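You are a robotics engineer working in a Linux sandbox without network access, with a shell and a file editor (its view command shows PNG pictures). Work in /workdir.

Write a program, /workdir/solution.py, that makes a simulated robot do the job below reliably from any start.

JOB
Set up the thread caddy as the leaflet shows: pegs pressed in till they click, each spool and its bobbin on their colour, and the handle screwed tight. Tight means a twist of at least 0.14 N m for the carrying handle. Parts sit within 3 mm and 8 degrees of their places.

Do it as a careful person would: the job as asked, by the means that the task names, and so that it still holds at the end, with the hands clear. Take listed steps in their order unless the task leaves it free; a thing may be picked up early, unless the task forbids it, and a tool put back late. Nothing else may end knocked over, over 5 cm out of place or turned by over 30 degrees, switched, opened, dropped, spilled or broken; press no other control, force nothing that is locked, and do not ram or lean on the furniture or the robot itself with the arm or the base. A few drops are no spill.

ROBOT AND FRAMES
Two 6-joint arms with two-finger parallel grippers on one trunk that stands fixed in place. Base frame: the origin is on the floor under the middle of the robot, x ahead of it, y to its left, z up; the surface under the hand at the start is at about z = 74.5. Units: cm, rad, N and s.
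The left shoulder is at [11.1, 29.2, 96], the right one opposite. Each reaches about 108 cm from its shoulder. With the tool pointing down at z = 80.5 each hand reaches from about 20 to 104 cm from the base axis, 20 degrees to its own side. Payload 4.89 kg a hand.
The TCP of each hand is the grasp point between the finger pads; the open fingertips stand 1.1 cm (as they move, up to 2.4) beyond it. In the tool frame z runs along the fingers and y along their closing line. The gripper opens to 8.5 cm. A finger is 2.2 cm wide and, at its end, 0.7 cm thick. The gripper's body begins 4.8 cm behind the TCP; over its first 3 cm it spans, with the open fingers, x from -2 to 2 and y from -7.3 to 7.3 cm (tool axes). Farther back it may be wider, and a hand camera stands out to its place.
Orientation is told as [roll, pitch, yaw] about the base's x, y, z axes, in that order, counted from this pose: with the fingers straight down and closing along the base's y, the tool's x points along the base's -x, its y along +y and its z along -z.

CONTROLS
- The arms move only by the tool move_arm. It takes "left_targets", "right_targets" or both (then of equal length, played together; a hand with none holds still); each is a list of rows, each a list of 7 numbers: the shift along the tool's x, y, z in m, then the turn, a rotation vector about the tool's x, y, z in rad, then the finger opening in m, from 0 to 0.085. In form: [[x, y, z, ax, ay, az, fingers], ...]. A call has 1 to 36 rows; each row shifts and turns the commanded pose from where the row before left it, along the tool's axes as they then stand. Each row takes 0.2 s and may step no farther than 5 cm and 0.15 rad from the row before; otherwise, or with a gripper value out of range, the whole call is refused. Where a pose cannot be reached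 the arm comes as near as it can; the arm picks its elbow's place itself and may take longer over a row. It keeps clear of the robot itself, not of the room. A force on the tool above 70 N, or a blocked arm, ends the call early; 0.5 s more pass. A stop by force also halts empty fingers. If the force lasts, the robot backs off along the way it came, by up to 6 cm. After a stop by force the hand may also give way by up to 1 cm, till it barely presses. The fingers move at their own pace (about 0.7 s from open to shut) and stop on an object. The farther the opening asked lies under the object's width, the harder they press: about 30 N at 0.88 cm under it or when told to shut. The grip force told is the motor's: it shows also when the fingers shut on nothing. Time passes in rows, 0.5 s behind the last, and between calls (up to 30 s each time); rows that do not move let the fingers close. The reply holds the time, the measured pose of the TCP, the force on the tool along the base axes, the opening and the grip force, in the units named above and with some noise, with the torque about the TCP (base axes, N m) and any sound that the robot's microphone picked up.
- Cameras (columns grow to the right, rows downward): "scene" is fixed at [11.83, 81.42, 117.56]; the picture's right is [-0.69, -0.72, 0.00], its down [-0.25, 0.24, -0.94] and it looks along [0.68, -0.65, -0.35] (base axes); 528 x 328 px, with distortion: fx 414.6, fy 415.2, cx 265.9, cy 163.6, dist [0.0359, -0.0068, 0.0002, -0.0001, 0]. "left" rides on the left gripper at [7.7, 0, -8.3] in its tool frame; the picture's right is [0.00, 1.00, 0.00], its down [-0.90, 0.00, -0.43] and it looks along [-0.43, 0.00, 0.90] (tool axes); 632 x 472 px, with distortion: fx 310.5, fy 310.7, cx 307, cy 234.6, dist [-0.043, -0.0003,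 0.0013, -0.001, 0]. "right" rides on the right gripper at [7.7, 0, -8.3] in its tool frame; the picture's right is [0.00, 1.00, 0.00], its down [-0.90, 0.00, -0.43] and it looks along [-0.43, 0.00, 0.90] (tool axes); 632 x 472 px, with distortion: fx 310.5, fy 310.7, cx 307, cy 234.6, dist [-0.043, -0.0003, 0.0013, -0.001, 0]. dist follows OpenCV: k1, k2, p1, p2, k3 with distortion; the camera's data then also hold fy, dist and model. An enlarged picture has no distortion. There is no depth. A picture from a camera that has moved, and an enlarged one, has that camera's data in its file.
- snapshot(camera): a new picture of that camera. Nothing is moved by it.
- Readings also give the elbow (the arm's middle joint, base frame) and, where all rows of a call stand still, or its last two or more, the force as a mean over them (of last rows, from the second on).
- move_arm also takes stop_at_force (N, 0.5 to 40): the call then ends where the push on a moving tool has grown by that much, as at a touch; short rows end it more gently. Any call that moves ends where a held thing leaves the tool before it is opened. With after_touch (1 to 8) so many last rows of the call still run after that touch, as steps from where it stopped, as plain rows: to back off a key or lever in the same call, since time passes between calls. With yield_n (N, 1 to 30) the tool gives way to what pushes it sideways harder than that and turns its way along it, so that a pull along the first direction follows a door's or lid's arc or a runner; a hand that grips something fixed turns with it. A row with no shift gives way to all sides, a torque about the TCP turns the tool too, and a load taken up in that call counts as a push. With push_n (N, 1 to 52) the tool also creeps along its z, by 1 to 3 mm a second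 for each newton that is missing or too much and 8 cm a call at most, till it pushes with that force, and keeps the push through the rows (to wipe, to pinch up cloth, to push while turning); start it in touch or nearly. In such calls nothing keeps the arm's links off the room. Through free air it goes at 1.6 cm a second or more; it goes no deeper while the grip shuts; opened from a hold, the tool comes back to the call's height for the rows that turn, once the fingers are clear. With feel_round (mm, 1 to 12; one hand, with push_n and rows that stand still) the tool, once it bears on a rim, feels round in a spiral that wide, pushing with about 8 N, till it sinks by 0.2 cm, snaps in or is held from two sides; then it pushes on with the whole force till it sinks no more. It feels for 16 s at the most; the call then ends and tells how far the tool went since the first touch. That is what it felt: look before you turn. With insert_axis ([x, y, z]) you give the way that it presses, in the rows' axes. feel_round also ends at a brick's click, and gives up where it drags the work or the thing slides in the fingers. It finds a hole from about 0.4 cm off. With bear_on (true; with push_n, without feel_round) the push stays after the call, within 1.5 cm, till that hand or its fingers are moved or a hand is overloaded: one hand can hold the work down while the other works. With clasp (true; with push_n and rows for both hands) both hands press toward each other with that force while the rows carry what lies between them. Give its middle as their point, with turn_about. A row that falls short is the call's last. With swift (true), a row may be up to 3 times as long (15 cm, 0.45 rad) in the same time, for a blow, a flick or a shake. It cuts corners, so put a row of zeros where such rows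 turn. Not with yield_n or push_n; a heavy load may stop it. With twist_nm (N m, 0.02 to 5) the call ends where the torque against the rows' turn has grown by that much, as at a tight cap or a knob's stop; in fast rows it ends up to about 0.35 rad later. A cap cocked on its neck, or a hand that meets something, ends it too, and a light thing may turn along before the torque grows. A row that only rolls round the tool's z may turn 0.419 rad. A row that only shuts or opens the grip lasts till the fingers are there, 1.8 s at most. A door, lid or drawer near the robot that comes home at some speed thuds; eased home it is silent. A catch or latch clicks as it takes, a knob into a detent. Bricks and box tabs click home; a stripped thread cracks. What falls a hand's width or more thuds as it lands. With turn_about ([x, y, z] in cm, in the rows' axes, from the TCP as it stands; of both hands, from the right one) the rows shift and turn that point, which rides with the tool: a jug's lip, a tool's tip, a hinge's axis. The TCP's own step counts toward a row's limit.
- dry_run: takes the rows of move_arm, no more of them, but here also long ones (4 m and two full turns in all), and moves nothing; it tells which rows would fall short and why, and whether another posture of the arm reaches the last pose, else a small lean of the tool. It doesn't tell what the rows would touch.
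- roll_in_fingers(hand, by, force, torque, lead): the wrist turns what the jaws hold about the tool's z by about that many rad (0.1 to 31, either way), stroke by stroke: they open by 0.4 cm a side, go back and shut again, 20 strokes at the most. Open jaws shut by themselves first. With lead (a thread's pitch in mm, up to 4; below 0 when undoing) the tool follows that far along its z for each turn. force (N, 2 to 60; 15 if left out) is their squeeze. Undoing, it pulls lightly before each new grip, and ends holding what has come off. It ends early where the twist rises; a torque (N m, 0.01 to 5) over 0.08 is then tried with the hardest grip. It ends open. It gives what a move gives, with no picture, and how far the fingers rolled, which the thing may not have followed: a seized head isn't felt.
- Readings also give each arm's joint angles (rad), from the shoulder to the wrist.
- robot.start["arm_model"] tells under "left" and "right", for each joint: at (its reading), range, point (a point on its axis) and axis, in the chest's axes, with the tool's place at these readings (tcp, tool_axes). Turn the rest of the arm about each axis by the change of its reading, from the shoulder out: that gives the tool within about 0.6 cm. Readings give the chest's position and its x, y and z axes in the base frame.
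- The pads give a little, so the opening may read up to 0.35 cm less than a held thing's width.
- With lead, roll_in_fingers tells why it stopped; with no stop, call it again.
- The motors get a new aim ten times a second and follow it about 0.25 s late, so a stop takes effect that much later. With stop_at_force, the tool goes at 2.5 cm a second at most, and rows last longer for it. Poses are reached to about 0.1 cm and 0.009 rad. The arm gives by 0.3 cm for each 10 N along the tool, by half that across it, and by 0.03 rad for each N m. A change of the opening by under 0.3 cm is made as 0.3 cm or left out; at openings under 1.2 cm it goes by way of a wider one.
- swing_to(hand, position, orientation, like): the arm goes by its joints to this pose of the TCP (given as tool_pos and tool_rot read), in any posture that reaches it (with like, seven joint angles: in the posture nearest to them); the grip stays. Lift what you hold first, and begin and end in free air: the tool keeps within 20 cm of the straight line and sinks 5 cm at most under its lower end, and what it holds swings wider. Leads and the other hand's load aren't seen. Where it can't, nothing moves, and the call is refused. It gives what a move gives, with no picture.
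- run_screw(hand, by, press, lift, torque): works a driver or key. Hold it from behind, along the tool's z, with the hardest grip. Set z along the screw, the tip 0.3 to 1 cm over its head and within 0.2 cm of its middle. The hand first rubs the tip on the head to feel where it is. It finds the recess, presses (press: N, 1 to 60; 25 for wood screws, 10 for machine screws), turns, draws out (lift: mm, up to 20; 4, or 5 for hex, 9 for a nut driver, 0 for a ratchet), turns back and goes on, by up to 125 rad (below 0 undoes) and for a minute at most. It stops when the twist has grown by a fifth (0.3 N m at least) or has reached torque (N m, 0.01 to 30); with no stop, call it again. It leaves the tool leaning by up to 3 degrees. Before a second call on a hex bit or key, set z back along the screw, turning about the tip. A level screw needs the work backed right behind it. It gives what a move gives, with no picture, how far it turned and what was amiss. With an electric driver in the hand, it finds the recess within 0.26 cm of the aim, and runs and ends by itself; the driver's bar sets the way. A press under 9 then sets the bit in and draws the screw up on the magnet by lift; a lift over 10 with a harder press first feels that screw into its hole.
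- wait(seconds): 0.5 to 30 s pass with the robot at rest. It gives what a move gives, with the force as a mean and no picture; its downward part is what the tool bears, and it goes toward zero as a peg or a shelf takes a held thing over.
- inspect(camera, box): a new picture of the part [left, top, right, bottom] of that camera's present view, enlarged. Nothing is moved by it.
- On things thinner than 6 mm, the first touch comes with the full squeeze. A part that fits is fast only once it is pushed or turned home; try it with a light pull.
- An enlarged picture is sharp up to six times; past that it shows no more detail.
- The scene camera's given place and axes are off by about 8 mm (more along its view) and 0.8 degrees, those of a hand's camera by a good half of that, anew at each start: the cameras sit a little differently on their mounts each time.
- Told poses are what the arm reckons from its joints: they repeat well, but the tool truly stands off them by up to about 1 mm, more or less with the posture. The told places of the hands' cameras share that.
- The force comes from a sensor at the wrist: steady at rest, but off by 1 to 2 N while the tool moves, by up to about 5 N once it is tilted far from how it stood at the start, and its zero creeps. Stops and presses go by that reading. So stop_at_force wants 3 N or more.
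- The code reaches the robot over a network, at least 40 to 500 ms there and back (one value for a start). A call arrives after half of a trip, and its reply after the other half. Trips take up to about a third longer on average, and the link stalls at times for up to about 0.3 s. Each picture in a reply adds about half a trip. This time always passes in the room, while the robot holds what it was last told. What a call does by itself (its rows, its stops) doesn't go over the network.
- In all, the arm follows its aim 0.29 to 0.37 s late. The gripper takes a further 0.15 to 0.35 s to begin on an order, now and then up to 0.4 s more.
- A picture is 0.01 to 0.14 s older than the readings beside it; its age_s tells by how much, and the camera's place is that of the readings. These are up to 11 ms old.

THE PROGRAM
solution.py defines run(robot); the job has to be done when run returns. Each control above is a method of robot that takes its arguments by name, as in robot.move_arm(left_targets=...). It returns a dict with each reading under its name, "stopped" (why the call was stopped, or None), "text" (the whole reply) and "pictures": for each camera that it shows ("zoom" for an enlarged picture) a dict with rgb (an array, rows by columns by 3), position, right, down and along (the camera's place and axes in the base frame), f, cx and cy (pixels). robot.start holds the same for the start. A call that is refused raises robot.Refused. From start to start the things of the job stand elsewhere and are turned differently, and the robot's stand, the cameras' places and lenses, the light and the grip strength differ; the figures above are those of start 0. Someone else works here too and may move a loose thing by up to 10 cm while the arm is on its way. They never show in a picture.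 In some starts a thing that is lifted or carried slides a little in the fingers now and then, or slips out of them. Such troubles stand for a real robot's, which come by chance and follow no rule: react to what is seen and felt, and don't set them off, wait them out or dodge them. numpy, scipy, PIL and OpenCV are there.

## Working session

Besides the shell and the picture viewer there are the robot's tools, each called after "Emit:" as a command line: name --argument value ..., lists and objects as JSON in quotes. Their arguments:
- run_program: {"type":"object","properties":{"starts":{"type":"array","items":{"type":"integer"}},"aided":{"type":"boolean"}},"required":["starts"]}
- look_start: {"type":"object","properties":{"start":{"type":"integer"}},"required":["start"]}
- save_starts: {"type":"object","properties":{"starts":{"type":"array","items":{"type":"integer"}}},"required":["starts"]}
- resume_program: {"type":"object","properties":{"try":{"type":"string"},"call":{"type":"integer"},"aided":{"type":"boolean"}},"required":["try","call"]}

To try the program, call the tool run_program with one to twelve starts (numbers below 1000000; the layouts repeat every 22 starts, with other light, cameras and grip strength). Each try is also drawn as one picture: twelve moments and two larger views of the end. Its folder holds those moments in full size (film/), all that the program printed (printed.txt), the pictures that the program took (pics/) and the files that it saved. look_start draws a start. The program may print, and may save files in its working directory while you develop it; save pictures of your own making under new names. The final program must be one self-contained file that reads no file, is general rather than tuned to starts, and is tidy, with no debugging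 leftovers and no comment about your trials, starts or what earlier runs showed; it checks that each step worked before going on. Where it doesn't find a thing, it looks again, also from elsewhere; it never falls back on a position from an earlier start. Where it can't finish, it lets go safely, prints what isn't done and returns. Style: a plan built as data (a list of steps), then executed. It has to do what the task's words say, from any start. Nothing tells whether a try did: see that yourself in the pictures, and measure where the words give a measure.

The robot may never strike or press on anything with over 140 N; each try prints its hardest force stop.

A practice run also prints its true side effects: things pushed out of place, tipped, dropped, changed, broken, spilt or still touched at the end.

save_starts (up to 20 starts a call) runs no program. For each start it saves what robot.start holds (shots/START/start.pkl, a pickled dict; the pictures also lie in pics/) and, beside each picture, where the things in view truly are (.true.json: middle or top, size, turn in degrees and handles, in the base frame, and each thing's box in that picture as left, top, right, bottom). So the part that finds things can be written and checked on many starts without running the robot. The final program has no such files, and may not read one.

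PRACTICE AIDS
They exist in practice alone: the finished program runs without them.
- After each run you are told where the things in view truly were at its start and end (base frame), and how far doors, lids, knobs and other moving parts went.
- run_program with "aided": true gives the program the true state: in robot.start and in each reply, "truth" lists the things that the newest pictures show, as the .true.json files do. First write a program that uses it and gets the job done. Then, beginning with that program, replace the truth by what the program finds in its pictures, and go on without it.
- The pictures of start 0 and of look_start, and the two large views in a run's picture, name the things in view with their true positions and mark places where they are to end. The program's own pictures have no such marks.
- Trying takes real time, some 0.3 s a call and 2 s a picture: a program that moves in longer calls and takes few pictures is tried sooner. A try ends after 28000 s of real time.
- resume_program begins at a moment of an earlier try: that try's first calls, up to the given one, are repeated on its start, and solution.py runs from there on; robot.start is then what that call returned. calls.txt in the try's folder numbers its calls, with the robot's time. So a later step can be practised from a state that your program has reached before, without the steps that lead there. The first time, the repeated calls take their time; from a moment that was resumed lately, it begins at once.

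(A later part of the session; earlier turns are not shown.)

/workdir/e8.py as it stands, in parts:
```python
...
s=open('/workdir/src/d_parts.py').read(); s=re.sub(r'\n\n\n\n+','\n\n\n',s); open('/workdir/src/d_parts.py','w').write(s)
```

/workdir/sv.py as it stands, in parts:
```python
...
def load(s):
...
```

View /workdir/runs/036_start105/film.png

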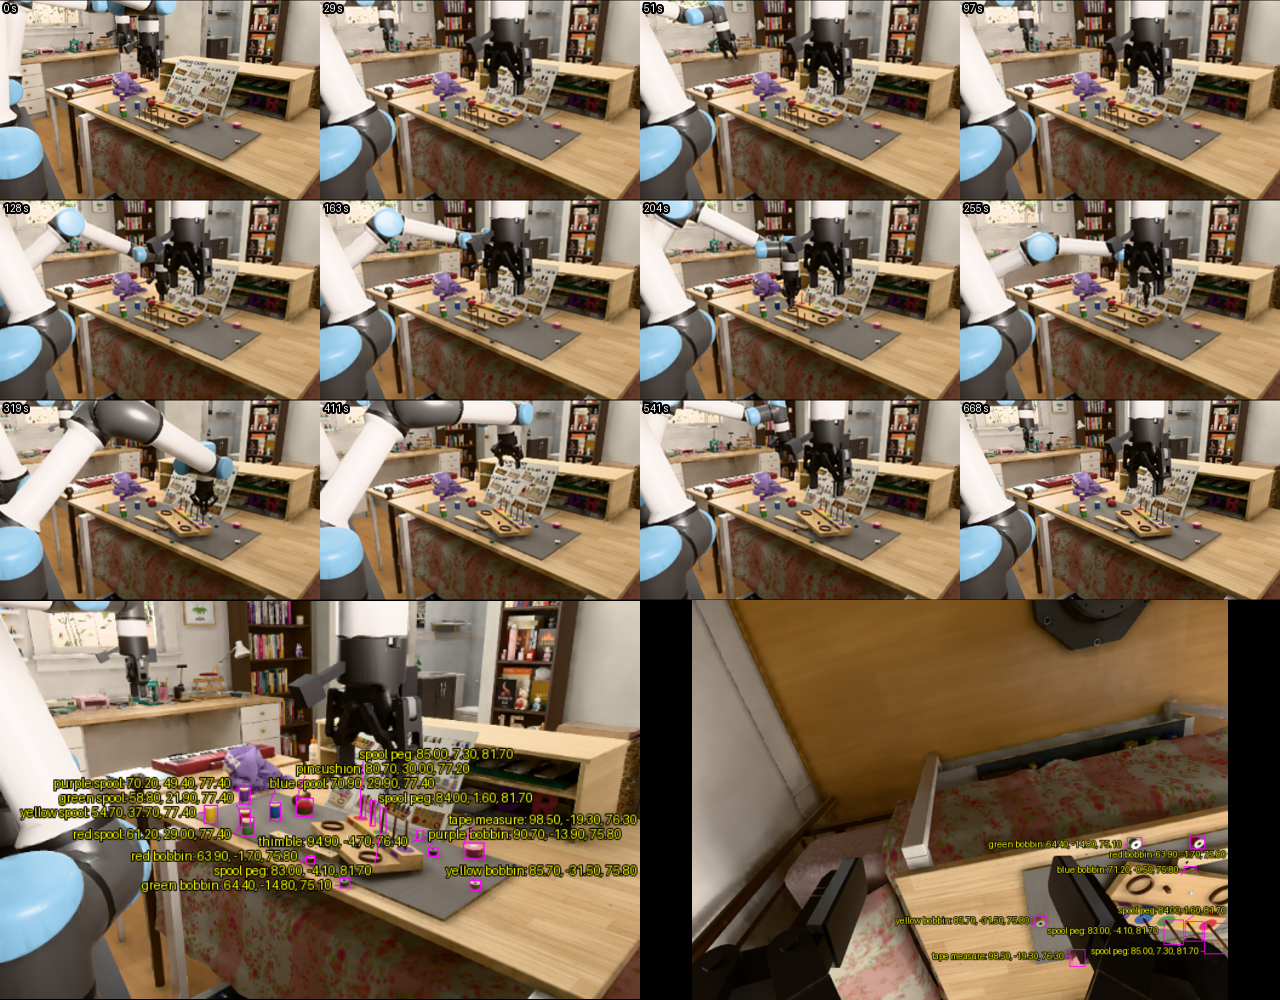

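```bash
cd /workdir; ls runs/036_start105/pics | grep png | tr '\n' ' '; cat t26.py; grep -v move_arm runs/036_start105/calls.txt | head -80 | tr '\n' ';'
```

```text
000_left.png 000_right.png 000_scene.png 007_right.png 009_right.png 012_right.png 014_right.png 020_left.png 022_left.png 025_left.png 027_left.png 030_zoom.png 031_zoom.png 033_zoom.png 034_zoom.png 037_zoom.png 038_zoom.png 040_zoom.png 041_zoom.png 045_zoom.png 046_zoom.png 049_zoom.png 050_zoom.png 052_zoom.png 053_zoom.png 056_zoom.png 057_zoom.png 061_zoom.png 064_zoom.png 066_zoom.png 069_zoom.png 074_zoom.png 076_zoom.png 092_zoom.png 094_zoom.png 097_zoom.png 099_zoom.png 104_zoom.png 106_zoom.png 121_zoom.png 124_zoom.png 126_zoom.png 128_zoom.png 133_zoom.png 135_zoom.png 150_zoom.png 152_zoom.png 155_zoom.png 157_zoom.png 161_zoom.png 164_zoom.png 180_zoom.png 182_zoom.png 184_zoom.png 186_zoom.png 191_zoom.png 195_zoom.png 204_zoom.png 205_zoom.png 207_zoom.png 208_zoom.png 210_zoom.png 211_zoom.png 213_zoom.png 214_zoom.png 218_zoom.png 219_zoom.png 221_zoom.png 222_zoom.png 224_zoom.png 225_zoom.png 227_zoom.png 228_zoom.png 231_zoom.png 232_zoom.png 234_zoom.png 235_zoom.png 237_zoom.png 238_zoom.png 240_zoom.png 241_zoom.png 244_zoom.png 245_zoom.png 247_zoom.png 248_zoom.png 251_zoom.png 252_zoom.png 254_zoom.png 255_zoom.png 258_zoom.png 259_zoom.png 261_zoom.png 262_zoom.png 264_zoom.png 265_zoom.png 267_zoom.png 268_zoom.png 271_zoom.png 272_zoom.png 274_zoom.png 275_zoom.png 277_zoom.png 278_zoom.png 281_zoom.png 282_zoom.png 284_zoom.png 285_zoom.png 288_zoom.png 289_zoom.png 291_zoom.png 292_zoom.png 294_zoom.png 295_zoom.png 298_zoom.png 299_zoom.png 301_zoom.png 302_zoom.png 304_zoom.png 305_zoom.png 307_zoom.png 308_zoom.png 311_zoom.png 312_zoom.png 314_zoom.png 315_zoom.png 317_zoom.png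 318_zoom.png 320_zoom.png 321_zoom.png 324_zoom.png 325_zoom.png 327_zoom.png 328_zoom.png 330_zoom.png 331_zoom.png 333_zoom.png 334_zoom.png 337_zoom.png 338_zoom.png 340_zoom.png 341_zoom.png 343_zoom.png 344_zoom.png 346_zoom.png 347_zoom.png 350_zoom.png 351_zoom.png 353_zoom.png 354_zoom.png 356_zoom.png 357_zoom.png 359_zoom.png 360_zoom.png 363_zoom.png 364_zoom.png 366_zoom.png 367_zoom.png 369_zoom.png 370_zoom.png 372_zoom.png 373_zoom.png 376_zoom.png 377_zoom.png 379_zoom.png 380_zoom.png 382_zoom.png 383_zoom.png 385_zoom.png 386_zoom.png 389_zoom.png 390_zoom.png 392_zoom.png 393_zoom.png 395_zoom.png 396_zoom.png 398_zoom.png 399_zoom.png 402_zoom.png 403_zoom.png 405_zoom.png 406_zoom.png 408_zoom.png 409_zoom.png 411_zoom.png 412_zoom.png from case import *
r,a,b=sys.argv[1],float(sys.argv[2]),float(sys.argv[3]); F=picfiles(r); T={int(l.split()[0]):float(l.split()[1]) for l in open(f'runs/{r}/calls.txt')}
ims=[]
for n,f in F.items():
    if a<T[n]<b:
        im=cv2.resize(cv2.imread(f)[...,::-1],(316,236),interpolation=cv2.INTER_AREA); cv2.putText(im,f'{n} {T[n]:.0f}s',(5,20),0,.6,(255,255,0),2); ims.append(im)
save(grid(ims[:20],4))
5 13.1 s snapshot;7 16.0 s snapshot;9 18.8 s snapshot;11 21.9 s snapshot;15 34.3 s snapshot;17 37.2 s snapshot;19 40.0 s snapshot;21 42.2 s snapshot;23 46.3 s inspect;24 46.4 s inspect;26 48.7 s inspect;27 48.8 s inspect;29 51.4 s inspect;30 51.5 s inspect;32 53.7 s inspect;33 53.8 s inspect;36 61.0 s inspect;37 61.1 s inspect;39 63.4 s inspect;40 63.5 s inspect;42 66.2 s inspect;43 66.2 s inspect;45 68.5 s inspect;46 68.6 s inspect;49 101.2 s inspect;51 105.3 s inspect;53 108.4 s inspect;55 112.4 s inspect;59 119.4 s inspect;61 122.8 s inspect;74 145.8 s inspect;76 149.9 s inspect;78 152.7 s inspect;80 156.5 s inspect;84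 162.7 s inspect;86 166.1 s inspect;99 189.7 s inspect;101 193.8 s inspect;103 196.5 s inspect;105 200.6 s inspect;109 206.8 s inspect;111 210.3 s inspect;124 234.7 s inspect;126 238.7 s inspect;128 241.7 s inspect;130 245.8 s inspect;134 251.7 s inspect;136 255.1 s inspect;150 285.5 s inspect;152 289.6 s inspect;154 293.9 s inspect;156 298.0 s inspect;160 304.0 s inspect;164 309.3 s inspect;172 326.8 s inspect;173 326.9 s inspect;175 329.1 s inspect;176 329.2 s inspect;178 331.9 s inspect;179 331.9 s inspect;181 334.2 s inspect;182 334.3 s inspect;185 342.7 s inspect;186 342.8 s inspect;188 345.1 s inspect;189 345.2 s inspect;191 347.9 s inspect;192 347.9 s inspect;194 350.5 s inspect;195 350.6 s inspect;197 369.4 s inspect;198 369.4 s inspect;200 371.7 s inspect;201 371.8 s inspect;203 374.5 s inspect;204 374.6 s inspect;206 376.9 s inspect;207 376.9 s inspect;210 384.2 s inspect;211 384.3 s inspect;
```

```bash
cd /workdir && cat src/h_worker.py
```

```text
# ---------------------------------------------------------------- doing the work

TRIES = 9
STILL = [np.zeros(6)] * 6
NUDGES = [0.16 * way for way in (0 * X, X, -X, Y, -Y, 2 * X, -2 * X, X + Y, -X - Y, X - Y, Y - X)]
# The handle's thread, and the twists in N m that are aimed at and put up with; the job asks for 0.14.
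PITCH, TWIST_AIM, TWIST_LEAST = 0.11, 0.23, 0.17


class Worker:
    """Carries out the steps with whichever arm suits, while the other one waits at its park."""

    def __init__(self, robot, steps):
        self.robot, self.steps = robot, steps
        self.arms = [Arm(robot, side) for side in ("left", "right")]
        self.arm, self.scene = self.arms[0], None
        self.first_views, self.surveyed_for = [], None

    # Getting about

    def ready_arms(self):
        return sorted(self.arms, key=lambda arm: arm is not self.arm)

    def use(self, arm):
        if arm is not self.arm:
            self.park()
            self.arm = arm

    def park(self):
        self.travel(self.arm.park)

    def go(self, *goals, **options):
        """A move that has to end at its goal. Word of a slip may come late and cut the next move short."""
        arm = self.arm
        reply = arm.move(*goals, **options)
        if "left the tool" in (reply["stopped"] or "") and not arm.load and len(goals) == 1:
            reply = arm.move(*goals, **options)
        if not reply["stopped"] and np.linalg.norm(arm.pose.place - goals[-1].place) > 0.3:
            reply = arm.move(goals[-1], **options)
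        if reply["stopped"] or np.linalg.norm(arm.pose.place - goals[-1].place) > 0.8:
            arm.play(STILL)
            raise Trouble(f"a move fell short ({reply['stopped']})")

    def travel(self, goal, carried=None):
        """Goes up, over and down to the goal, no higher than it takes to keep the hand and a sliding load clear."""
        arm, start = self.arm, self.arm.pose
        relief = self.scene.relief(but=carried) if self.scene and self.scene.ground else None
        gap, slack = (arm.gap, arm.slack()) if arm.load else (max(arm.gap, arm.opening), 0)

        def clear(pose):
            points = [arm.bulk(pose, gap)] + ([arm.held(pose).points(0.5) - slack * Z] if arm.load else [])
            return relief.depth(np.concatenate(points), 1.2) < -0.9 if relief else pose.place[2] > 99

        for level in np.arange(min(start.place[2], goal.place[2]), 116, 1.5):
            ends = [pose.shifted(max(level - pose.place[2], 0) * Z) for pose in (start, goal)]
            way = [arm.drawn_in(pose) for pose in ends[:1] + arm.between(*ends, 3.8, 0.13)]
            if all(clear(pose) for pose in way[::-1]):
                return self.go(*way, goal)
        raise Trouble("no clear way for the arm")

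    def lower(self, goal, force=5, pace=0.5):
        """Goes to the goal gently. Tells whether it got there without touching anything."""
        stopped = self.arm.move(goal, pace=pace, stop_at_force=force)["stopped"]
        if stopped and self.arm.load:
            self.arm.play(STILL[:3])
        return not stopped

    def push(self, force):
        """Presses straight down. Gives the reply."""
        return self.arm.play(STILL, push_n=force, insert_axis=(-Z @ self.arm.pose.axes).tolist())

    def rise(self, height=RISE):
        self.go(self.arm.drawn_in(self.arm.pose.shifted(height * Z)), pace=2)

    # Seeing

    def find_caddy(self):
        """A first, rough place of the caddy, from the start's pictures or from above the table."""
        seen = None
        for arm in self.arms:
            picture = self.robot.start["pictures"][arm.side]
            seen = seen or spot_caddy(View(picture, blockers=[arm.hand()], white=guess_white(picture["rgb"])))
        for self.arm in self.arms:
            self.park()
        for (x, y), arm in zip(((62, 0), (62, 15), (62, -15), (52, 0), (70, -8), (70, 8), (52, -25), (52, 25)),
                               itertools.cycle(self.arms[::-1])):
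            if seen:
                break
            self.use(arm)
            self.travel(Pose(np.array([x, y, 108.0]), TOOL_DOWN))
            view = arm.picture()
            view.white = guess_white(view.rgb)
            seen = spot_caddy(view)
        if not seen:
            raise Trouble("the caddy is not to be seen")
        self.scene = Scene(self.steps, seen)

    def calibrate(self, arm):
        """Learns how an arm's camera sits and what its white is, from views of the caddy."""
        self.use(arm)
        for distance in (15, 17, 20):
            caddy = self.scene.caddy
            target = caddy.to_base([-4, 3 * arm.sign, 3])
            heading = arm.posture(Pose(target, TOOL_DOWN))[3]
            for lean in np.arange(0.05, 0.9, 0.05):
                axes = tool_axes(heading, lean)
                middle = Pose(target - distance * axes[:, 2], axes)
                if arm.reaches(middle, 3):
                    break
            poses = [Pose(middle.place, axes @ turn(roll * Z)) for roll in (1.3, 0, -1.3)]
            poses.append(Pose(middle.place + caddy.axes @ [-5, 9 * arm.sign, 5], tool_axes(caddy.yaw, lean)))
            self.travel(Pose(np.r_[(middle.place - 6 * caddy.axes[:, 0])[:2], 101], poses[0].axes))
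            arm.mount, views = np.zeros(6), []
            for pose in poses:
                self.go(pose)
                views.append(arm.picture())
            arm.white = np.median([guess_white(view.rgb) for view in views], 0)
            for view in views:
                view.white = arm.white
            sightings = [(view, seen) for view, seen in zip(views, map(spot_caddy, views)) if seen]
            if len(sightings) >= 3:
                arm.mount, self.scene.caddy, error = solve_mount(sightings)
                if error < 0.08:
                    return
        raise Trouble(f"the {arm.side} camera can't be set by the caddy")

    def scan(self, swivel=0.0):
        """Pictures of the whole table, each place from two sides, by both arms in turn."""
        frame, views = self.scene.ground.frame if self.scene.ground else self.scene.caddy, []
        for arm in self.ready_arms():
            self.use(arm)
            arm.opening = WIDE_OPEN
            for x, y, aside in ((0, 14, 36), (-18, 14, 36), (-18, 40, 14), (0, 40, 14)):
                target = frame.to_base([x, y * arm.sign, 0])
                poses = [arm.aimed_at(target, frame.yaw + swivel * arm.sign, slant, 40, 0.21)
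                         for slant in np.arange(0.45, 1, 0.05)]
                pose = next((pose for pose in poses if arm.reaches(pose)), None)
                if pose:
                    self.travel(pose)
                    views += [arm.picture(target, 40), arm.picture(frame.to_base([x, aside * arm.sign, 0]), 40)]
        return views

    def survey(self, doubted=None, enough=SEEN):
        """Looks over the table, from other sides too while the evidence for the doubted part, or else any, is not enough."""
        scene, views = self.scene, []
        for swivel in (0.0, -1.5, 0.8, -0.8):
            for view in self.scan(swivel):
                view.compare(self.first_views)
                views.append(view)
            self.first_views = self.first_views or list(views)
            scene.ground = scene.ground or map_ground(scene.caddy, views)
            self.refit_caddy(sorted(views, key=lambda view: -view.frames(scene.caddy.points(0.5)).mean())[:3], [])
            scene.rack = find_rack(scene.caddy, views, scene.ground, scene.rack)
            if all(sureness > enough for step, sureness in scene.read(views, doubted).items() if doubted in (step, None)):
                break
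        self.surveyed_for = doubted

    def look(self, step, first=True):
        """Fixes a part's place from two near views, and checks its neighbours in them."""
        scene, kind, ground = self.scene, step.kind, self.scene.footing()
        was, others, views = scene.loose[step], scene.bodies(but=step), []
        for arm in self.ready_arms():
            poses = viewpoints(arm, was, others, scene.ground, scene.relief())
            if poses:
                break
        else:
            raise Trouble("there is no place to look at it from")
        self.use(arm)
        for pose, width in zip(poses, (28, 16)):
            self.travel(pose)
            views.append(arm.picture(was.middle, width))
            views[-1].focus(was.middle, 4)
        body, sureness = find_near(kind, lookalikes(kind, was), views, others, ground)
        if sureness < SURE - 0.1:
            anew = find_part(kind, step.thread, views, scene.fixtures(), scene.parts(but=step), ground)
            body, sureness = max((body, sureness), anew, key=lambda found: found[1])
        if sureness < SEEN:
            raise Lost("it is not where it was")
        scene.loose[step] = body
        if np.linalg.norm(body.middle - was.middle) > 2 and first:
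            return self.look(step, False)
        for other, seen in scene.loose.items() if self.surveyed_for is not step else ():
            around = scene.bodies(but=other)
            seeing = [view for view in views if view.shows(thinned(seen.points(0.5), 40), around).mean() > 0.8]
            if other is not step and seeing and find_near(other.kind, [seen], seeing, around, ground)[1] < GONE:
                raise Lost(f"the {other.name} is not where it was")

    def still_there(self, step, body):
        """Checks that a part is where the hand is about to take it, unless the view from here has proved to be poor."""
        view, others = self.arm.picture(body.middle, 14), self.scene.bodies(but=step)
        if view.shows(thinned(body.points(0.5), 60), others).mean() > 0.3 and self.arm.mishaps_at(self.arm.pose) < 2:
            seen, support = fit(body, [view], others, (0.1, 0.1, 0.05, 0.02, 0.02, 0.02), narrowing(0.2))
            if support < SURE and evidence(seen, [view], others) < GONE:
                raise Lost("it has been moved")

    def refit_caddy(self, views, others):
        seated = [self.scene.seated(step) for step in self.scene.done]
        caddy, support = find_caddy_near(self.scene.caddy, views, others + seated)
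        if support < 0.35:
            raise Lost("the caddy is not where it was")
        self.scene.caddy = caddy

    def refit_load(self, step, floor):
        """Checks in a picture how the hand holds its load, which hangs free above this level. Gives the picture."""
        arm, held = self.arm, self.arm.held()
        view = arm.picture(held.to_base([0, 0, step.kind.shape.height / 4]), 18)
        slack = np.clip(held.points(0.5)[:, 2].min() - floor, 0, arm.slack())
        body, support = find_held(held, view, self.scene.bodies(but=step), arm.jaws(), slack)
        if support < 0.3:
            raise Lost("it is not in the fingers as it should be")
        arm.take(body)
        return view

    # Handling

    def choose(self, step):
        """Plans a part's next move on fresh pictures by the arm that is to make it. None if it needs none or has none."""
        scene = self.scene
        transfer = not scene.in_place(step) and plan_transfer(scene, step, self.ready_arms(), self.arms)
        for arm in sorted(self.arms, key=lambda arm: arm is not (transfer.arm if transfer else self.arm)):
            self.use(arm)
            self.look(step)
            if scene.in_place(step):
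                return None
            transfer = plan_transfer(scene, step, [arm], self.arms)
            if transfer:
                return transfer
        return None

    def drag(self, step):
        """Draws a part that the fingers can't get round toward open ground, under their shut tips."""
        plan = plan_drag(self.scene, step, self.ready_arms())
        if not plan:
            raise Trouble("there is no way to take it")
        arm, start, shift = plan
        self.use(arm)
        arm.opening = 0
        self.travel(start.shifted(RISE * Z))
        arm.set_fingers(0)
        if not self.lower(start.shifted(0.7 * Z)) or self.lower(start.shifted(-0.6 * Z), 3.5, 0.08):
            raise Lost("the fingertips did not come down on it")
        arm.play(STILL[:3])
        bearing = arm.pose.shifted(-0.1 * Z)
        arm.move(bearing, bearing.shifted(shift), pace=0.25, stop_at_force=10)
        self.scene.loose[step] = self.scene.footing().sunk(self.scene.loose[step].moved(arm.pose.place - bearing.place))
        arm.mishaps.append(start)
        self.rise()
        arm.opening = WIDE_OPEN

    def pick_up(self, step, transfer):
        """Takes a part. For a shallow grip the fingertips feel for what the part lies on."""
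        arm, body, grip = transfer.arm, transfer.pick.body, transfer.hold.grip
        goal = transfer.hold.on(body)
        self.use(arm)
        arm.opening = transfer.pick.opening
        self.travel(goal.shifted(RISE * Z))
        self.still_there(step, body)
        feeling = grip.reach < 0.3 and self.scene.footing().depth(arm.hand(goal).points(0.35)) > -0.4
        if self.lower(goal.shifted(0.5 * feeling * Z)) and feeling and not self.lower(goal.shifted(-0.6 * Z), 3.5, 0.08):
            arm.play(STILL[:3])
            self.rise(fingertip(grip.width) - fingertip(arm.opening))
        if arm.pose.place[2] > goal.place[2] + 0.2:
            raise Lost("the fingers met something on their way")
        self.still_there(step, body)
        arm.set_fingers(grip.width - 0.9)
        if not -0.45 < arm.gap - grip.width < 0.35:
            arm.set_fingers(transfer.pick.opening)
            raise Lost("the fingers did not get it")
        arm.take(body.moved(-((body.middle - arm.pose.place) @ arm.pose.axes[:, 1]) * arm.pose.axes[:, 1]))
        self.rise()

    def let_go(self, step, opening):
        self.scene.loose[step], self.arm.load = self.arm.held(), None
        self.arm.set_fingers(opening)
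        self.rise(max(self.scene.loose[step].points(0.5)[:, 2].max() + 3 - self.arm.pose.place[2], RISE))

    def set_down(self, step, transfer):
        """Puts the load on a free spot."""
        arm, target = self.arm, transfer.put.body
        self.travel(arm.drawn_in(transfer.hold.on(target).shifted((1 + arm.slack()) * Z)), step)
        self.refit_load(step, MAT_Z)
        goal = arm.pose_to_put(target)
        if self.lower(goal.shifted(0.8 * Z)):
            self.lower(goal.shifted(-0.6 * Z), 3.5, 0.12)
        self.let_go(step, transfer.put.opening)

    def put_aside(self, step):
        """Lowers the load onto the mat just as it is held, and lets go."""
        arm, relief = self.arm, self.scene.relief(but=step)
        opening = 2 * step.kind.shape.radius + 2
        for spot in free_spots(relief, [arm.pose.place], 15):
            low = Pose(spot, arm.pose.axes)
            low = low.shifted((relief.depth(arm.bulk(low, opening), 0.6) + 0.2) * Z)
            high = low.shifted((step.kind.shape.size + 1) * Z)
            if low.place[2] < MAT_Z + 4 and arm.reaches(low) and arm.reaches(high):
                self.travel(high, step)
                self.lower(low, 3.5, 0.2)
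                break
        self.let_go(step, opening)

    def line_up(self, step):
        """The pose that puts the load on its seat, from a picture of both."""
        view = self.refit_load(step, self.scene.seated(step, step.kind.entry + 0.35).place[2])
        self.refit_caddy([view], [self.arm.held()])
        return self.arm.pose_to_put(self.scene.seated(step, step.proud))

    def seat(self, step, transfer):
        """Lowers the load onto its seat. Where it lands on the rim, it is lifted, looked at, and tried a little aside."""
        arm, planned = self.arm, transfer.hold.on(transfer.put.body)
        entry = step.kind.entry - step.proud
        self.travel(arm.drawn_in(planned.shifted((entry + 1 + arm.slack()) * Z)), step)
        goal = self.line_up(step)
        if not self.lower(goal.shifted((entry + 1) * Z)):
            self.rise(1.5)

        def short():
            return arm.pose.place[2] - goal.place[2]

        for aside in NUDGES:
            goal = self.line_up(step).shifted(turn(planned.yaw * Z) @ aside)
            past = goal.shifted((min(planned.place[2] - goal.place[2], 0) - 0.5) * Z)
            if self.lower(goal.shifted((entry + 0.4) * Z), 4, 0.25):
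                self.lower(past, 7, 0.12)
            for _ in range(2):
                if 0.3 < short() < entry - 0.2:
                    self.lower(past, 8, 0.12)
            if -0.35 < short() < entry - min(0.55, 0.6 * entry):
                return
            slid = short() - np.clip(short(), 0, entry)
            if abs(slid) > 0.3:
                arm.take(arm.held().moved(-slid * Z))
            self.rise(entry + 1 - np.clip(short(), 0, entry))
        raise Trouble("it does not go onto its seat")

    def over(self, step, holds):
        """Turns to the arm that can have the first of these holds on a seated part. Gives the pose for that."""
        around = self.scene.relief(but=step)
        for hold, arm in itertools.product(holds, self.ready_arms()):
            reach = best_reach(arm, hold, spun(self.scene.seated(step)), around, COSTLIEST)
            if reach:
                self.use(arm)
                return hold.on(reach.body)
        raise Trouble("it is out of reach")

    def press(self, step):
        """Presses a peg with the shut fingertips till it clicks, or is felt to be home."""
        shut = Grip(PEG.height, 0, 0, 0)
        pushes = [Hold(PEG.height * Z - fingertip(0) * tool_axes(0, lean)[:, 2], tool_axes(0, lean), lean, shut, 0)
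                  for lean in 0.08 * np.arange(7)]
        goal, arm = self.over(step, pushes), self.arm
        arm.opening = 0
        self.travel(goal.shifted(3 * Z))
        arm.set_fingers(0)
        if self.lower(goal.shifted(-0.6 * Z), 5, 0.25):
            raise Lost("it is not in its hole")
        clicked = any("snap" in self.push(force)["text"] for force in (20, 32, 42, 52))
        if not clicked:
            self.rise(1)
            self.lower(goal.shifted(-0.6 * Z), 4, 0.1)
        proud = arm.pose.place[2] - goal.place[2]
        self.rise(4)
        if not clicked and abs(proud) > 0.22:
            raise Trouble("it does not click in")

    def return_to(self, step):
        """Sets the open fingers round the knob of a handle that is on its stud."""
        goal = self.over(step, [hold for hold in holds(step.kind) if turns_true(hold)])
        self.arm.opening = 2 * step.kind.shape.radius + 1.5
        self.travel(goal.shifted(RISE * Z))
        if not self.lower(goal.shifted(step.proud * Z)):
            raise Lost("the fingers met something on their way")

    def screw(self, step):
        """Runs the handle, which the fingers are at, down its stud until it binds, and tightens it."""
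        arm, scene = self.arm, self.scene
        scene.loose[step], arm.load = scene.seated(step, step.proud), None
        square = Pose(np.r_[scene.seated(step).place[:2], arm.pose.place[2]], tool_axes(arm.pose.yaw, 0))
        for turns in range(1, 9):
            reply = arm.read(self.robot.roll_in_fingers(hand=arm.side, by=2 * np.pi, torque=0.12, lead=10 * PITCH))
            arm.opening = arm.gap
            self.go(square.shifted(-min(turns * PITCH, step.proud) * Z))
            twist = self.tighten() if reply["stopped"] else 0.0
            if twist > TWIST_LEAST:
                print(f"The {step.name} is tight: it bore {twist:.2f} N m.")
                return
        raise Trouble("it does not come tight")

    def tighten(self):
        """Turns on bit by bit with the hardest grip. Gives the twist that was reached, as a mean of readings."""
        arm, start, opening = self.arm, self.arm.pose, self.arm.opening
        free = np.mean([arm.play(STILL[:2])[f"{arm.side}_moment"][2] for _ in range(3)])
        arm.set_fingers(0)
        twists, best = [], 0.0
        while len(twists) < 30 and best < TWIST_AIM:
            arm.play([np.r_[0, 0, 0, 0.02 * Z]] + STILL[:3])
            twists.append(arm.moment[2] - free)
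            best = max(best, sum(twists[-5:]) / 5)
        arm.set_fingers(opening)
        self.go(start)
        return best

    def confirm(self, step):
        """Checks by eye that a part has stayed on its seat."""
        scene, seat = self.scene, self.scene.seated(step)
        view, others = self.arm.picture(seat.middle, 16), scene.bodies(but=step)
        body, _ = fit(seat, [view], others, (0.1, 0.1, 0.1, 0.02, 0.02, 0.001), narrowing(0.2))
        if evidence(body, [view], others) < SEEN or not scene.is_home(step, body):
            self.look(step)
            if not scene.is_home(step, scene.loose[step]):
                raise Trouble("it does not sit right")

    def bring(self, step):
        """Brings a part onto its seat, by way of free spots where need be, and holds on to it.

        Gives the last transfer, or None if the part proves to be in place already.
        """
        for _ in range(6):
            transfer = self.choose(step)
            if self.scene.in_place(step):
                return None
            if not transfer:
                self.drag(step)
                continue
            self.pick_up(step, transfer)
            if transfer.to_seat:
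                self.seat(step, transfer)
                return transfer
            self.set_down(step, transfer)
        raise Trouble("it does not come any nearer to its seat")

    def attempt(self, step):
        """Seats a step's part, unless it is there already, and makes it fast."""
        if step not in self.scene.loose:
            raise Lost("it is not to be seen")
        transfer = self.bring(step)
        if step.finish == "screw":
            if not transfer:
                self.return_to(step)
            self.screw(step)
            self.rise()
        elif transfer:
            self.let_go(step, transfer.put.opening)
        if step.finish == "press":
            self.press(step)
        else:
            self.confirm(step)
        self.scene.finish(step)

    def withdraw(self, step):
        """Gets the hand empty and up off the table."""
        if self.arm.load:
            self.put_aside(step)
        elif self.arm.pose.place[2] < MAT_Z + 16:
            self.rise(MAT_Z + 17 - self.arm.pose.place[2])

    def do(self, step):
        """Carries out a step. After a mishap it looks the table over and goes on from what it finds."""
        for arm in self.arms:
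            arm.mishaps.clear()
        for tried in range(TRIES):
            try:
                if tried:
                    self.withdraw(step)
                    self.survey(step, min(SEEN + 0.05 * tried, SURE))
                return self.attempt(step)
            except (Trouble, self.robot.Refused) as trouble:
                print(f"The {step.name}: {trouble}.")
                self.arm.mishaps.append(self.arm.pose)
        self.withdraw(step)
        raise Trouble(f"gave up on the {step.name}")

    def prepare(self):
        self.find_caddy()
        for arm in self.arms[::-1]:
            self.calibrate(arm)
        self.survey()

    def undone(self):
        return [step for step in self.steps if not (self.scene and step in self.scene.done)]
```

```bash
cd /workdir && export OMP_NUM_THREADS=1 OPENBLAS_NUM_THREADS=1 && sed -n 125,175p runs/036_start105/calls.txt | tr '\n' ';'; python - <<'E'
import cv2,numpy as np,json
d='runs/036_start105/pics/'
ns=['161','164','180','186','191','195']
ims=[cv2.imread(d+n+'_zoom.png') for n in ns]
print([i.shape for i in ims])
ims=[cv2.resize(i,(520,390)) for i in ims]
for n,i in zip(ns,ims):
    cv2.putText(i,n,(5,20),0,.6,(0,255,255),2)
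    j=json.load(open(d+n+'_zoom.json')); print(n,j)
cv2.imwrite('v/s.png',np.vstack([np.hstack(ims[:3]),np.hstack(ims[3:])]))
E
ls runs/036_start105/film
```

```text
125 238.7 s move_arm;126 238.7 s inspect;127 241.5 s move_arm;128 241.7 s inspect;129 245.7 s move_arm;130 245.8 s inspect;131 247.7 s move_arm;132 249.3 s move_arm;133 251.7 s move_arm;134 251.7 s inspect;135 255.0 s move_arm;136 255.1 s inspect;137 256.6 s move_arm;138 260.3 s move_arm;139 261.7 s move_arm;140 263.4 s move_arm;141 265.0 s move_arm;142 267.1 s move_arm;143 268.5 s move_arm;144 271.9 s move_arm;145 273.9 s move_arm;146 275.0 s move_arm;147 276.0 s move_arm;148 281.0 s move_arm;149 285.5 s move_arm;150 285.5 s inspect;151 289.5 s move_arm;152 289.6 s inspect;153 293.9 s move_arm;154 293.9 s inspect;155 297.9 s move_arm;156 298.0 s inspect;157 300.0 s move_arm;158 301.6 s move_arm;159 303.9 s move_arm;160 304.0 s inspect;161 306.9 s move_arm;162 308.3 s move_arm;163 309.2 s move_arm;164 309.3 s inspect;165 315.8 s move_arm;166 316.7 s move_arm;167 319.1 s move_arm;168 320.4 s move_arm;169 322.2 s move_arm;170 323.7 s move_arm;171 326.7 s move_arm;172 326.8 s inspect;173 326.9 s inspect;174 329.1 s move_arm;175 329.1 s inspect;[(472, 632, 3), (472, 632, 3), (472, 632, 3), (472, 632, 3), (472, 632, 3), (472, 632, 3)]
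161 {'position': [79.63, 8.39, 98.52], 'right': [0.5316, 0.847, 0.005], 'down': [0.7632, -0.4815, 0.4308], 'along': [0.3673, -0.2252, -0.9025], 'f': 450.9, 'cx': 329.2, 'cy': 163.2, 'age_s': 0.032}
164 {'position': [79.63, 8.49, 92.92], 'right': [0.5323, 0.8465, -0.0041], 'down': [0.7683, -0.4812, 0.4221], 'along': [0.3554, -0.2279, -0.9065], 'f': 450.8, 'cx': 327.5, 'cy': 161.6, 'age_s': 0.025}
180 {'position': [59.03, 2.35, 96.46], 'right': [0.5012, 0.8654, -0.0017], 'down': [0.6897, -0.3982, 0.6047], 'along': [0.5227, -0.3042, -0.7964], 'f': 433.6, 'cx': 310.4, 'cy': 267.8, 'age_s': 0.036}
186 {'position': [59.38, -4.95, 87.37], 'right': [-0.232, 0.9727, 0.0031], 'down': [0.8054, 0.1903, 0.5614], 'along': [0.5455, 0.1327, -0.8276], 'f': 504.6, 'cx': 303.5, 'cy': 82.2, 'age_s': 0.025}
191 {'position': [80.9, -7.3, 97.25], 'right': [-0.6812, 0.7321, 0.0023], 'down': [0.6045, 0.5607, 0.5658], 'along': [0.413, 0.3868, -0.8245], 'f': 445.4, 'cx': 305.5, 'cy': 153.7, 'age_s': 0.027}
195 {'position': [80.95, -7.13, 94.38], 'right': [-0.6812, 0.732, 0.0085], 'down': [0.6069, 0.5582, 0.5659], 'along': [0.4095, 0.3906, -0.8245], 'f': 445.4, 'cx': 303.9, 'cy': 153.0, 'age_s': 0.047}
00_0s.png
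01_29s.png
02_51s.png
03_97s.png
04_128s.png
05_163s.png
06_204s.png
07_255s.png
08_319s.png
09_411s.png
10_541s.png
11_668s.png
```

View /workdir/v/s.png

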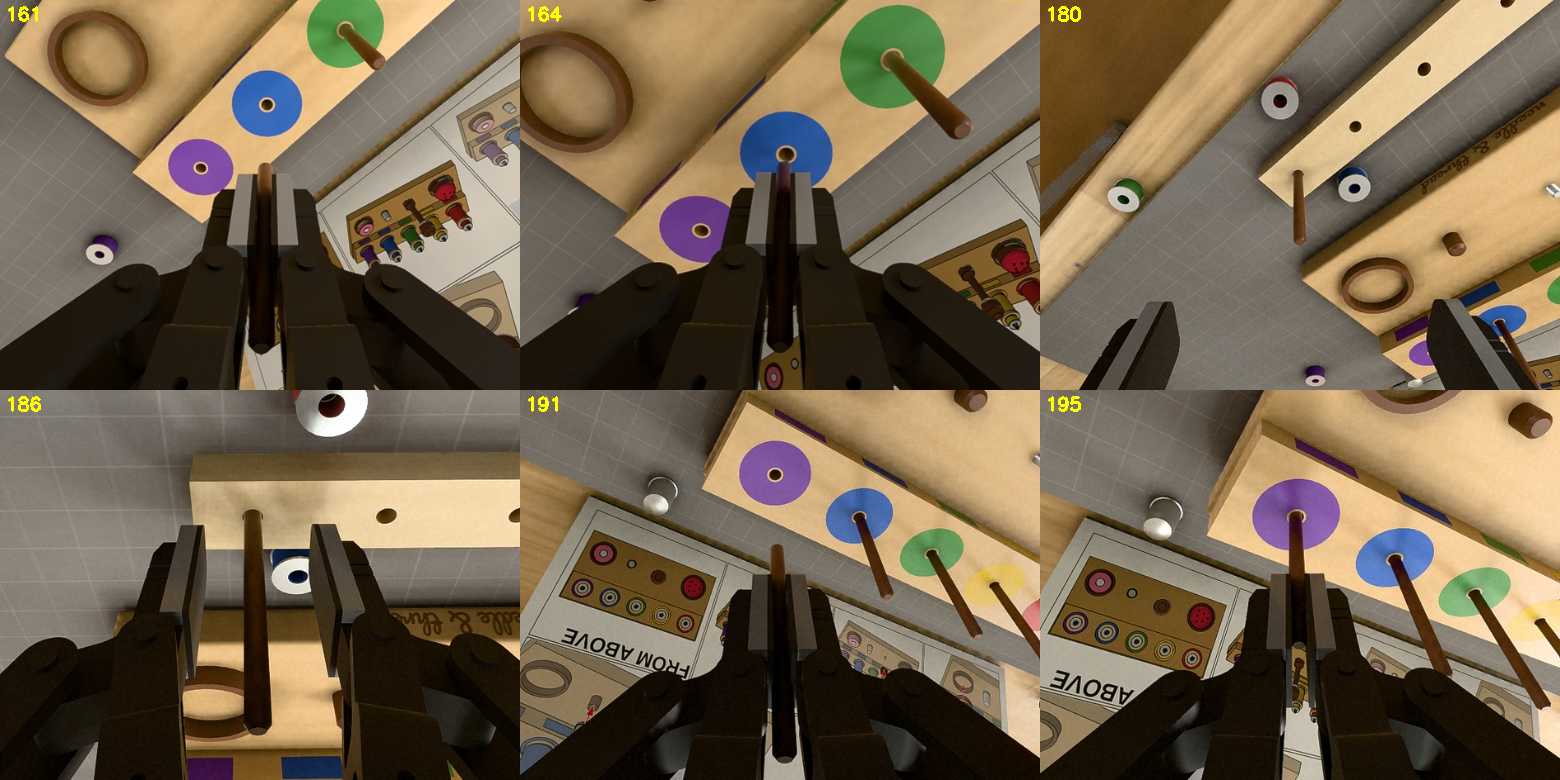

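```bash
cd /workdir && cat src/d_finding.py src/f_scene.py src/z_plan.py
```

```text
# ---------------------------------------------------------------- finding the caddy

def patches(view, mask, height, least):
    """The middle pixels, places and areas of a mask's patches, taken to lie at this height. The largest come first."""
    _, _, stats, centres = cv2.connectedComponentsWithStats(mask.astype(np.uint8))
    if len(centres) < 2:
        return []
    places = view.on_level(centres[1:], height)
    sides = [view.on_level(centres[1:] + step, height) - places for step in np.eye(2)]
    areas = stats[1:, cv2.CC_STAT_AREA] * np.linalg.norm(np.cross(*sides), axis=1)
    return [(centres[1 + i], places[i], areas[i]) for i in np.argsort(-areas) if areas[i] >= least]


def spot_caddy(view):
    """The caddy as the row of coloured discs in this view places it, or None. Their spacing tells how far off it is."""
    discs = [(HOLES[colour], place - view.eye) for colour in COLOURS if colour != "yellow"
             for _, place, area in patches(view, view.likeness(colour) > 0.3, MAT_Z + RISER, 8) if area < 19]
    best = None
    for (hole_a, a), (hole_b, b) in itertools.combinations(discs, 2):
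        scale = (hole_a - hole_b)[1] / np.linalg.norm(a - b)
        if abs(scale - 1) > 0.18:
            continue
        axes = turn(np.arctan2(b[0] - a[0], a[1] - b[1]) * Z)
        caddy = Body(CADDY, view.eye + (scale * (a + b) - axes @ (hole_a + hole_b)) / 2, axes)
        if sum(np.linalg.norm(caddy.to_base(hole) - view.eye - scale * ray) < 0.6 for hole, ray in discs) >= 3:
            caddy, support = fit(caddy, [view], [], (1, 1, 1, 0.02, 0.02, 0.1), (0.6, 0.4, 0.3, 0.2, 0.15, 0.1), step=0.4)
            if support > (best[0] if best else 0.35):
                best = support, caddy


def solve_mount(sightings):
    """How the camera sits on its mount, and where the caddy stands, from (view, caddy as it shows there)."""
    marks = np.array([HOLES["red"], HOLES["purple"], BIG_RING, SMALL_RING])
    first = sightings[0][1]
    caddy = Body(CADDY, np.r_[first.place[:2], MAT_Z], turn(first.yaw * Z))
    rows, offsets = [np.diag([0.04] * 3 + [3.0] * 3 + [1e-4] * 3)], [np.zeros(9)]
    for view, seen in sightings:
        for true, shown in zip(caddy.to_base(marks), seen.to_base(marks)):
            turning = np.cross(view.told_axes.T, shown - view.told_eye).T
            rows.append(np.c_[view.told_axes, turning, -X, -Y, -np.cross(Z, true - caddy.place)])
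            offsets.append(true - shown)
    rows, offsets = np.concatenate(rows), np.concatenate(offsets)
    solution = np.linalg.lstsq(rows, offsets, rcond=None)[0]
    error = np.sqrt(np.mean((rows @ solution - offsets)[9:] ** 2))
    return solution[:6], caddy.moved(np.r_[solution[6:8], 0], turn(solution[8] * Z), caddy.place), error


# ---------------------------------------------------------------- what is known of the table

@dataclass(frozen=True, eq=False)
class Step:
    """One part to put in: its seat in the caddy's frame, how it is made fast, and how proud it stands till then."""

    kind: Kind
    colour: str
    seat: np.ndarray
    finish: str = ""
    proud: float = 0.0

    @property
    def name(self):
        return f"peg of the {self.colour} hole" if self.kind.name == "peg" else f"{self.colour} {self.kind.name}".strip()

    @property
    def thread(self):
        return self.colour if "thread" in self.kind.paints else ""


class Scene:
    """The ground, the caddy, the rack, the loose parts as last seen, and the steps that are done."""

    def __init__(self, steps, caddy):
        self.steps, self.caddy = steps, caddy
        self.ground = self.rack = self._footing = None
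        self.loose, self.done = {}, []

    def seated(self, step, proud=0.0, caddy=None):
        caddy = caddy or self.caddy
        return Body(step.kind.shape, caddy.to_base(step.seat + proud * Z), caddy.axes, step.thread)

    def on_seat(self, step, body):
        """How high a part stands over its seat if it is upright and in line with it, else None."""
        body = head_up(body) if step.kind.reversible else body
        off = body.place - self.seated(step).place
        highest = max(step.kind.entry - 0.5, step.proud + 0.3)
        if np.hypot(*off[:2]) < 0.3 and body.axis[2] > np.cos(0.13) and -0.3 < off[2] < highest:
            return float(off[2])
        return None

    def is_home(self, step, body):
        height = self.on_seat(step, body)
        return height is not None and height < max(0.25, 0.75 * step.proud)

    def fixtures(self):
        return [self.caddy] + [self.rack] * (self.rack is not None)

    def parts(self, but=None):
        return ([self.seated(step) for step in self.done if step is not but]
                + [body for step, body in self.loose.items() if step is not but])

    def bodies(self, but=None):
        return self.fixtures() + self.parts(but)

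    def footing(self):
        """The relief of all that a part may rest on."""
        key = [np.round(np.r_[body.place * 4, body.yaw * 60]).tolist() for body in self.fixtures()]
        if self._footing is None or self._footing[0] != key:
            self._footing = key, self.ground.plus(self.fixtures())
        return self._footing[1]

    def relief(self, but=None):
        return self.footing().plus(self.parts(but))

    def in_place(self, step):
        """Whether a part, as last seen, needs no more carrying."""
        height = self.on_seat(step, self.loose[step])
        return height is not None and (height < 0.25 or bool(step.finish))

    def finish(self, step):
        del self.loose[step]
        self.done.append(step)

    def reopen(self, views):
        """Takes back each step whose part doesn't show on its seat. A peg that has clicked stays in."""
        for step in [step for step in self.done if step.finish != "press"]:
            seat = self.seated(step)
            if evidence(seat, framing(views, seat), self.bodies(but=step)) < SEEN - 0.05:
                self.done.remove(step)
                self.loose[step] = seat

    def where_it_was(self, step, views, known):
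        """A part that shows as well at its old place as at any near it has not moved."""
        was, others = self.loose.get(step), self.fixtures() + known
        body, sureness = find_near(step.kind, [was] if was else [], views, others, self.footing(), 1.2)
        if sureness > SEEN:
            seeing = framing(views, was)
            if evidence(was, seeing, others) > evidence(body, seeing, others) - 0.06:
                return was, sureness
        return body, sureness

    def on_its_seat(self, step, views, known):
        guesses = [self.seated(step, proud) for proud in {0.0, step.proud} if step in self.loose]
        return find_near(step.kind, guesses, views, self.fixtures() + known, self.footing(), 0.2)

    def in_the_rack(self, step, views, known):
        holes = self.rack.to_base(RACK_HOLES) - RACK_DEPTH * Z if self.rack and step.kind.name == "peg" else []
        sightings = (find_near(step.kind, [Body(PEG, hole)], views, self.fixtures() + known, self.footing(), 1.2)
                     for hole in sorted(holes, key=lambda hole: -self.caddy.to_local(hole)[1]))
        return next((sighting for sighting in sightings if sighting[1] > SEEN), (None, 0.0))

    def anywhere(self, step, views, known):
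        return find_part(step.kind, step.thread, views, self.fixtures(), known, self.footing())

    def read(self, views, doubted=None):
        """Finds the loose parts in pictures of the whole table, and gives the evidence for each.

        The doubted step's part is searched for even if something like it shows where it was, and a poor
        sighting of it is kept for a closer look.
        """
        self.reopen(views)
        sureness = {step: 0.0 for kind in KINDS.values() for step in self.steps
                    if step.kind is kind and step not in self.done}
        found = {step: self.seated(step) for step in self.done}
        searches = self.where_it_was, self.on_its_seat, self.in_the_rack, self.anywhere
        for search, step in itertools.product(searches, sureness):
            if sureness[step] < (SURE + 0.1 if step is doubted else SURE - 0.1):
                body, anew = search(step, views, [body for other, body in found.items() if other is not step])
                if anew > max(sureness[step], GONE if step is doubted else SEEN):
                    self.loose[step], sureness[step] = body, anew
                if sureness[step] > SEEN:
                    found[step] = self.loose[step]
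        return sureness


# ---------------------------------------------------------------- the leaflet's steps

PLAN = (
    [Step(KINDS["peg"], colour, hole - KINDS["peg"].entry * Z, "press", 0.49) for colour, hole in HOLES.items()]
    + [Step(KINDS["spool"], colour, hole) for colour, hole in HOLES.items()]
    + [Step(KINDS["bobbin"], colour, hole + SPOOL.height * Z) for colour, hole in HOLES.items()]
    + [Step(KINDS["pincushion"], "", BIG_RING), Step(KINDS["thimble"], "", POST),
       Step(KINDS["tape measure"], "", SMALL_RING), Step(KINDS["handle"], "", STUD, "screw", 0.5)]
)


def run(robot):
    worker = Worker(robot, PLAN)
    try:
        worker.prepare()
        for _ in range(3):
            for step in worker.undone():
                worker.do(step)
            worker.survey()
            if not worker.undone():
                break
    except (Trouble, robot.Refused) as trouble:
        print(f"Stopping: {trouble}.")
    try:
        worker.park()
    except (Trouble, robot.Refused) as trouble:
        print(f"The hand could not be parked: {trouble}.")
    undone = [step.name for step in worker.undone()]
    print(f"Not done: {', '.join(undone)}." if undone else "The caddy is set up.")
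```

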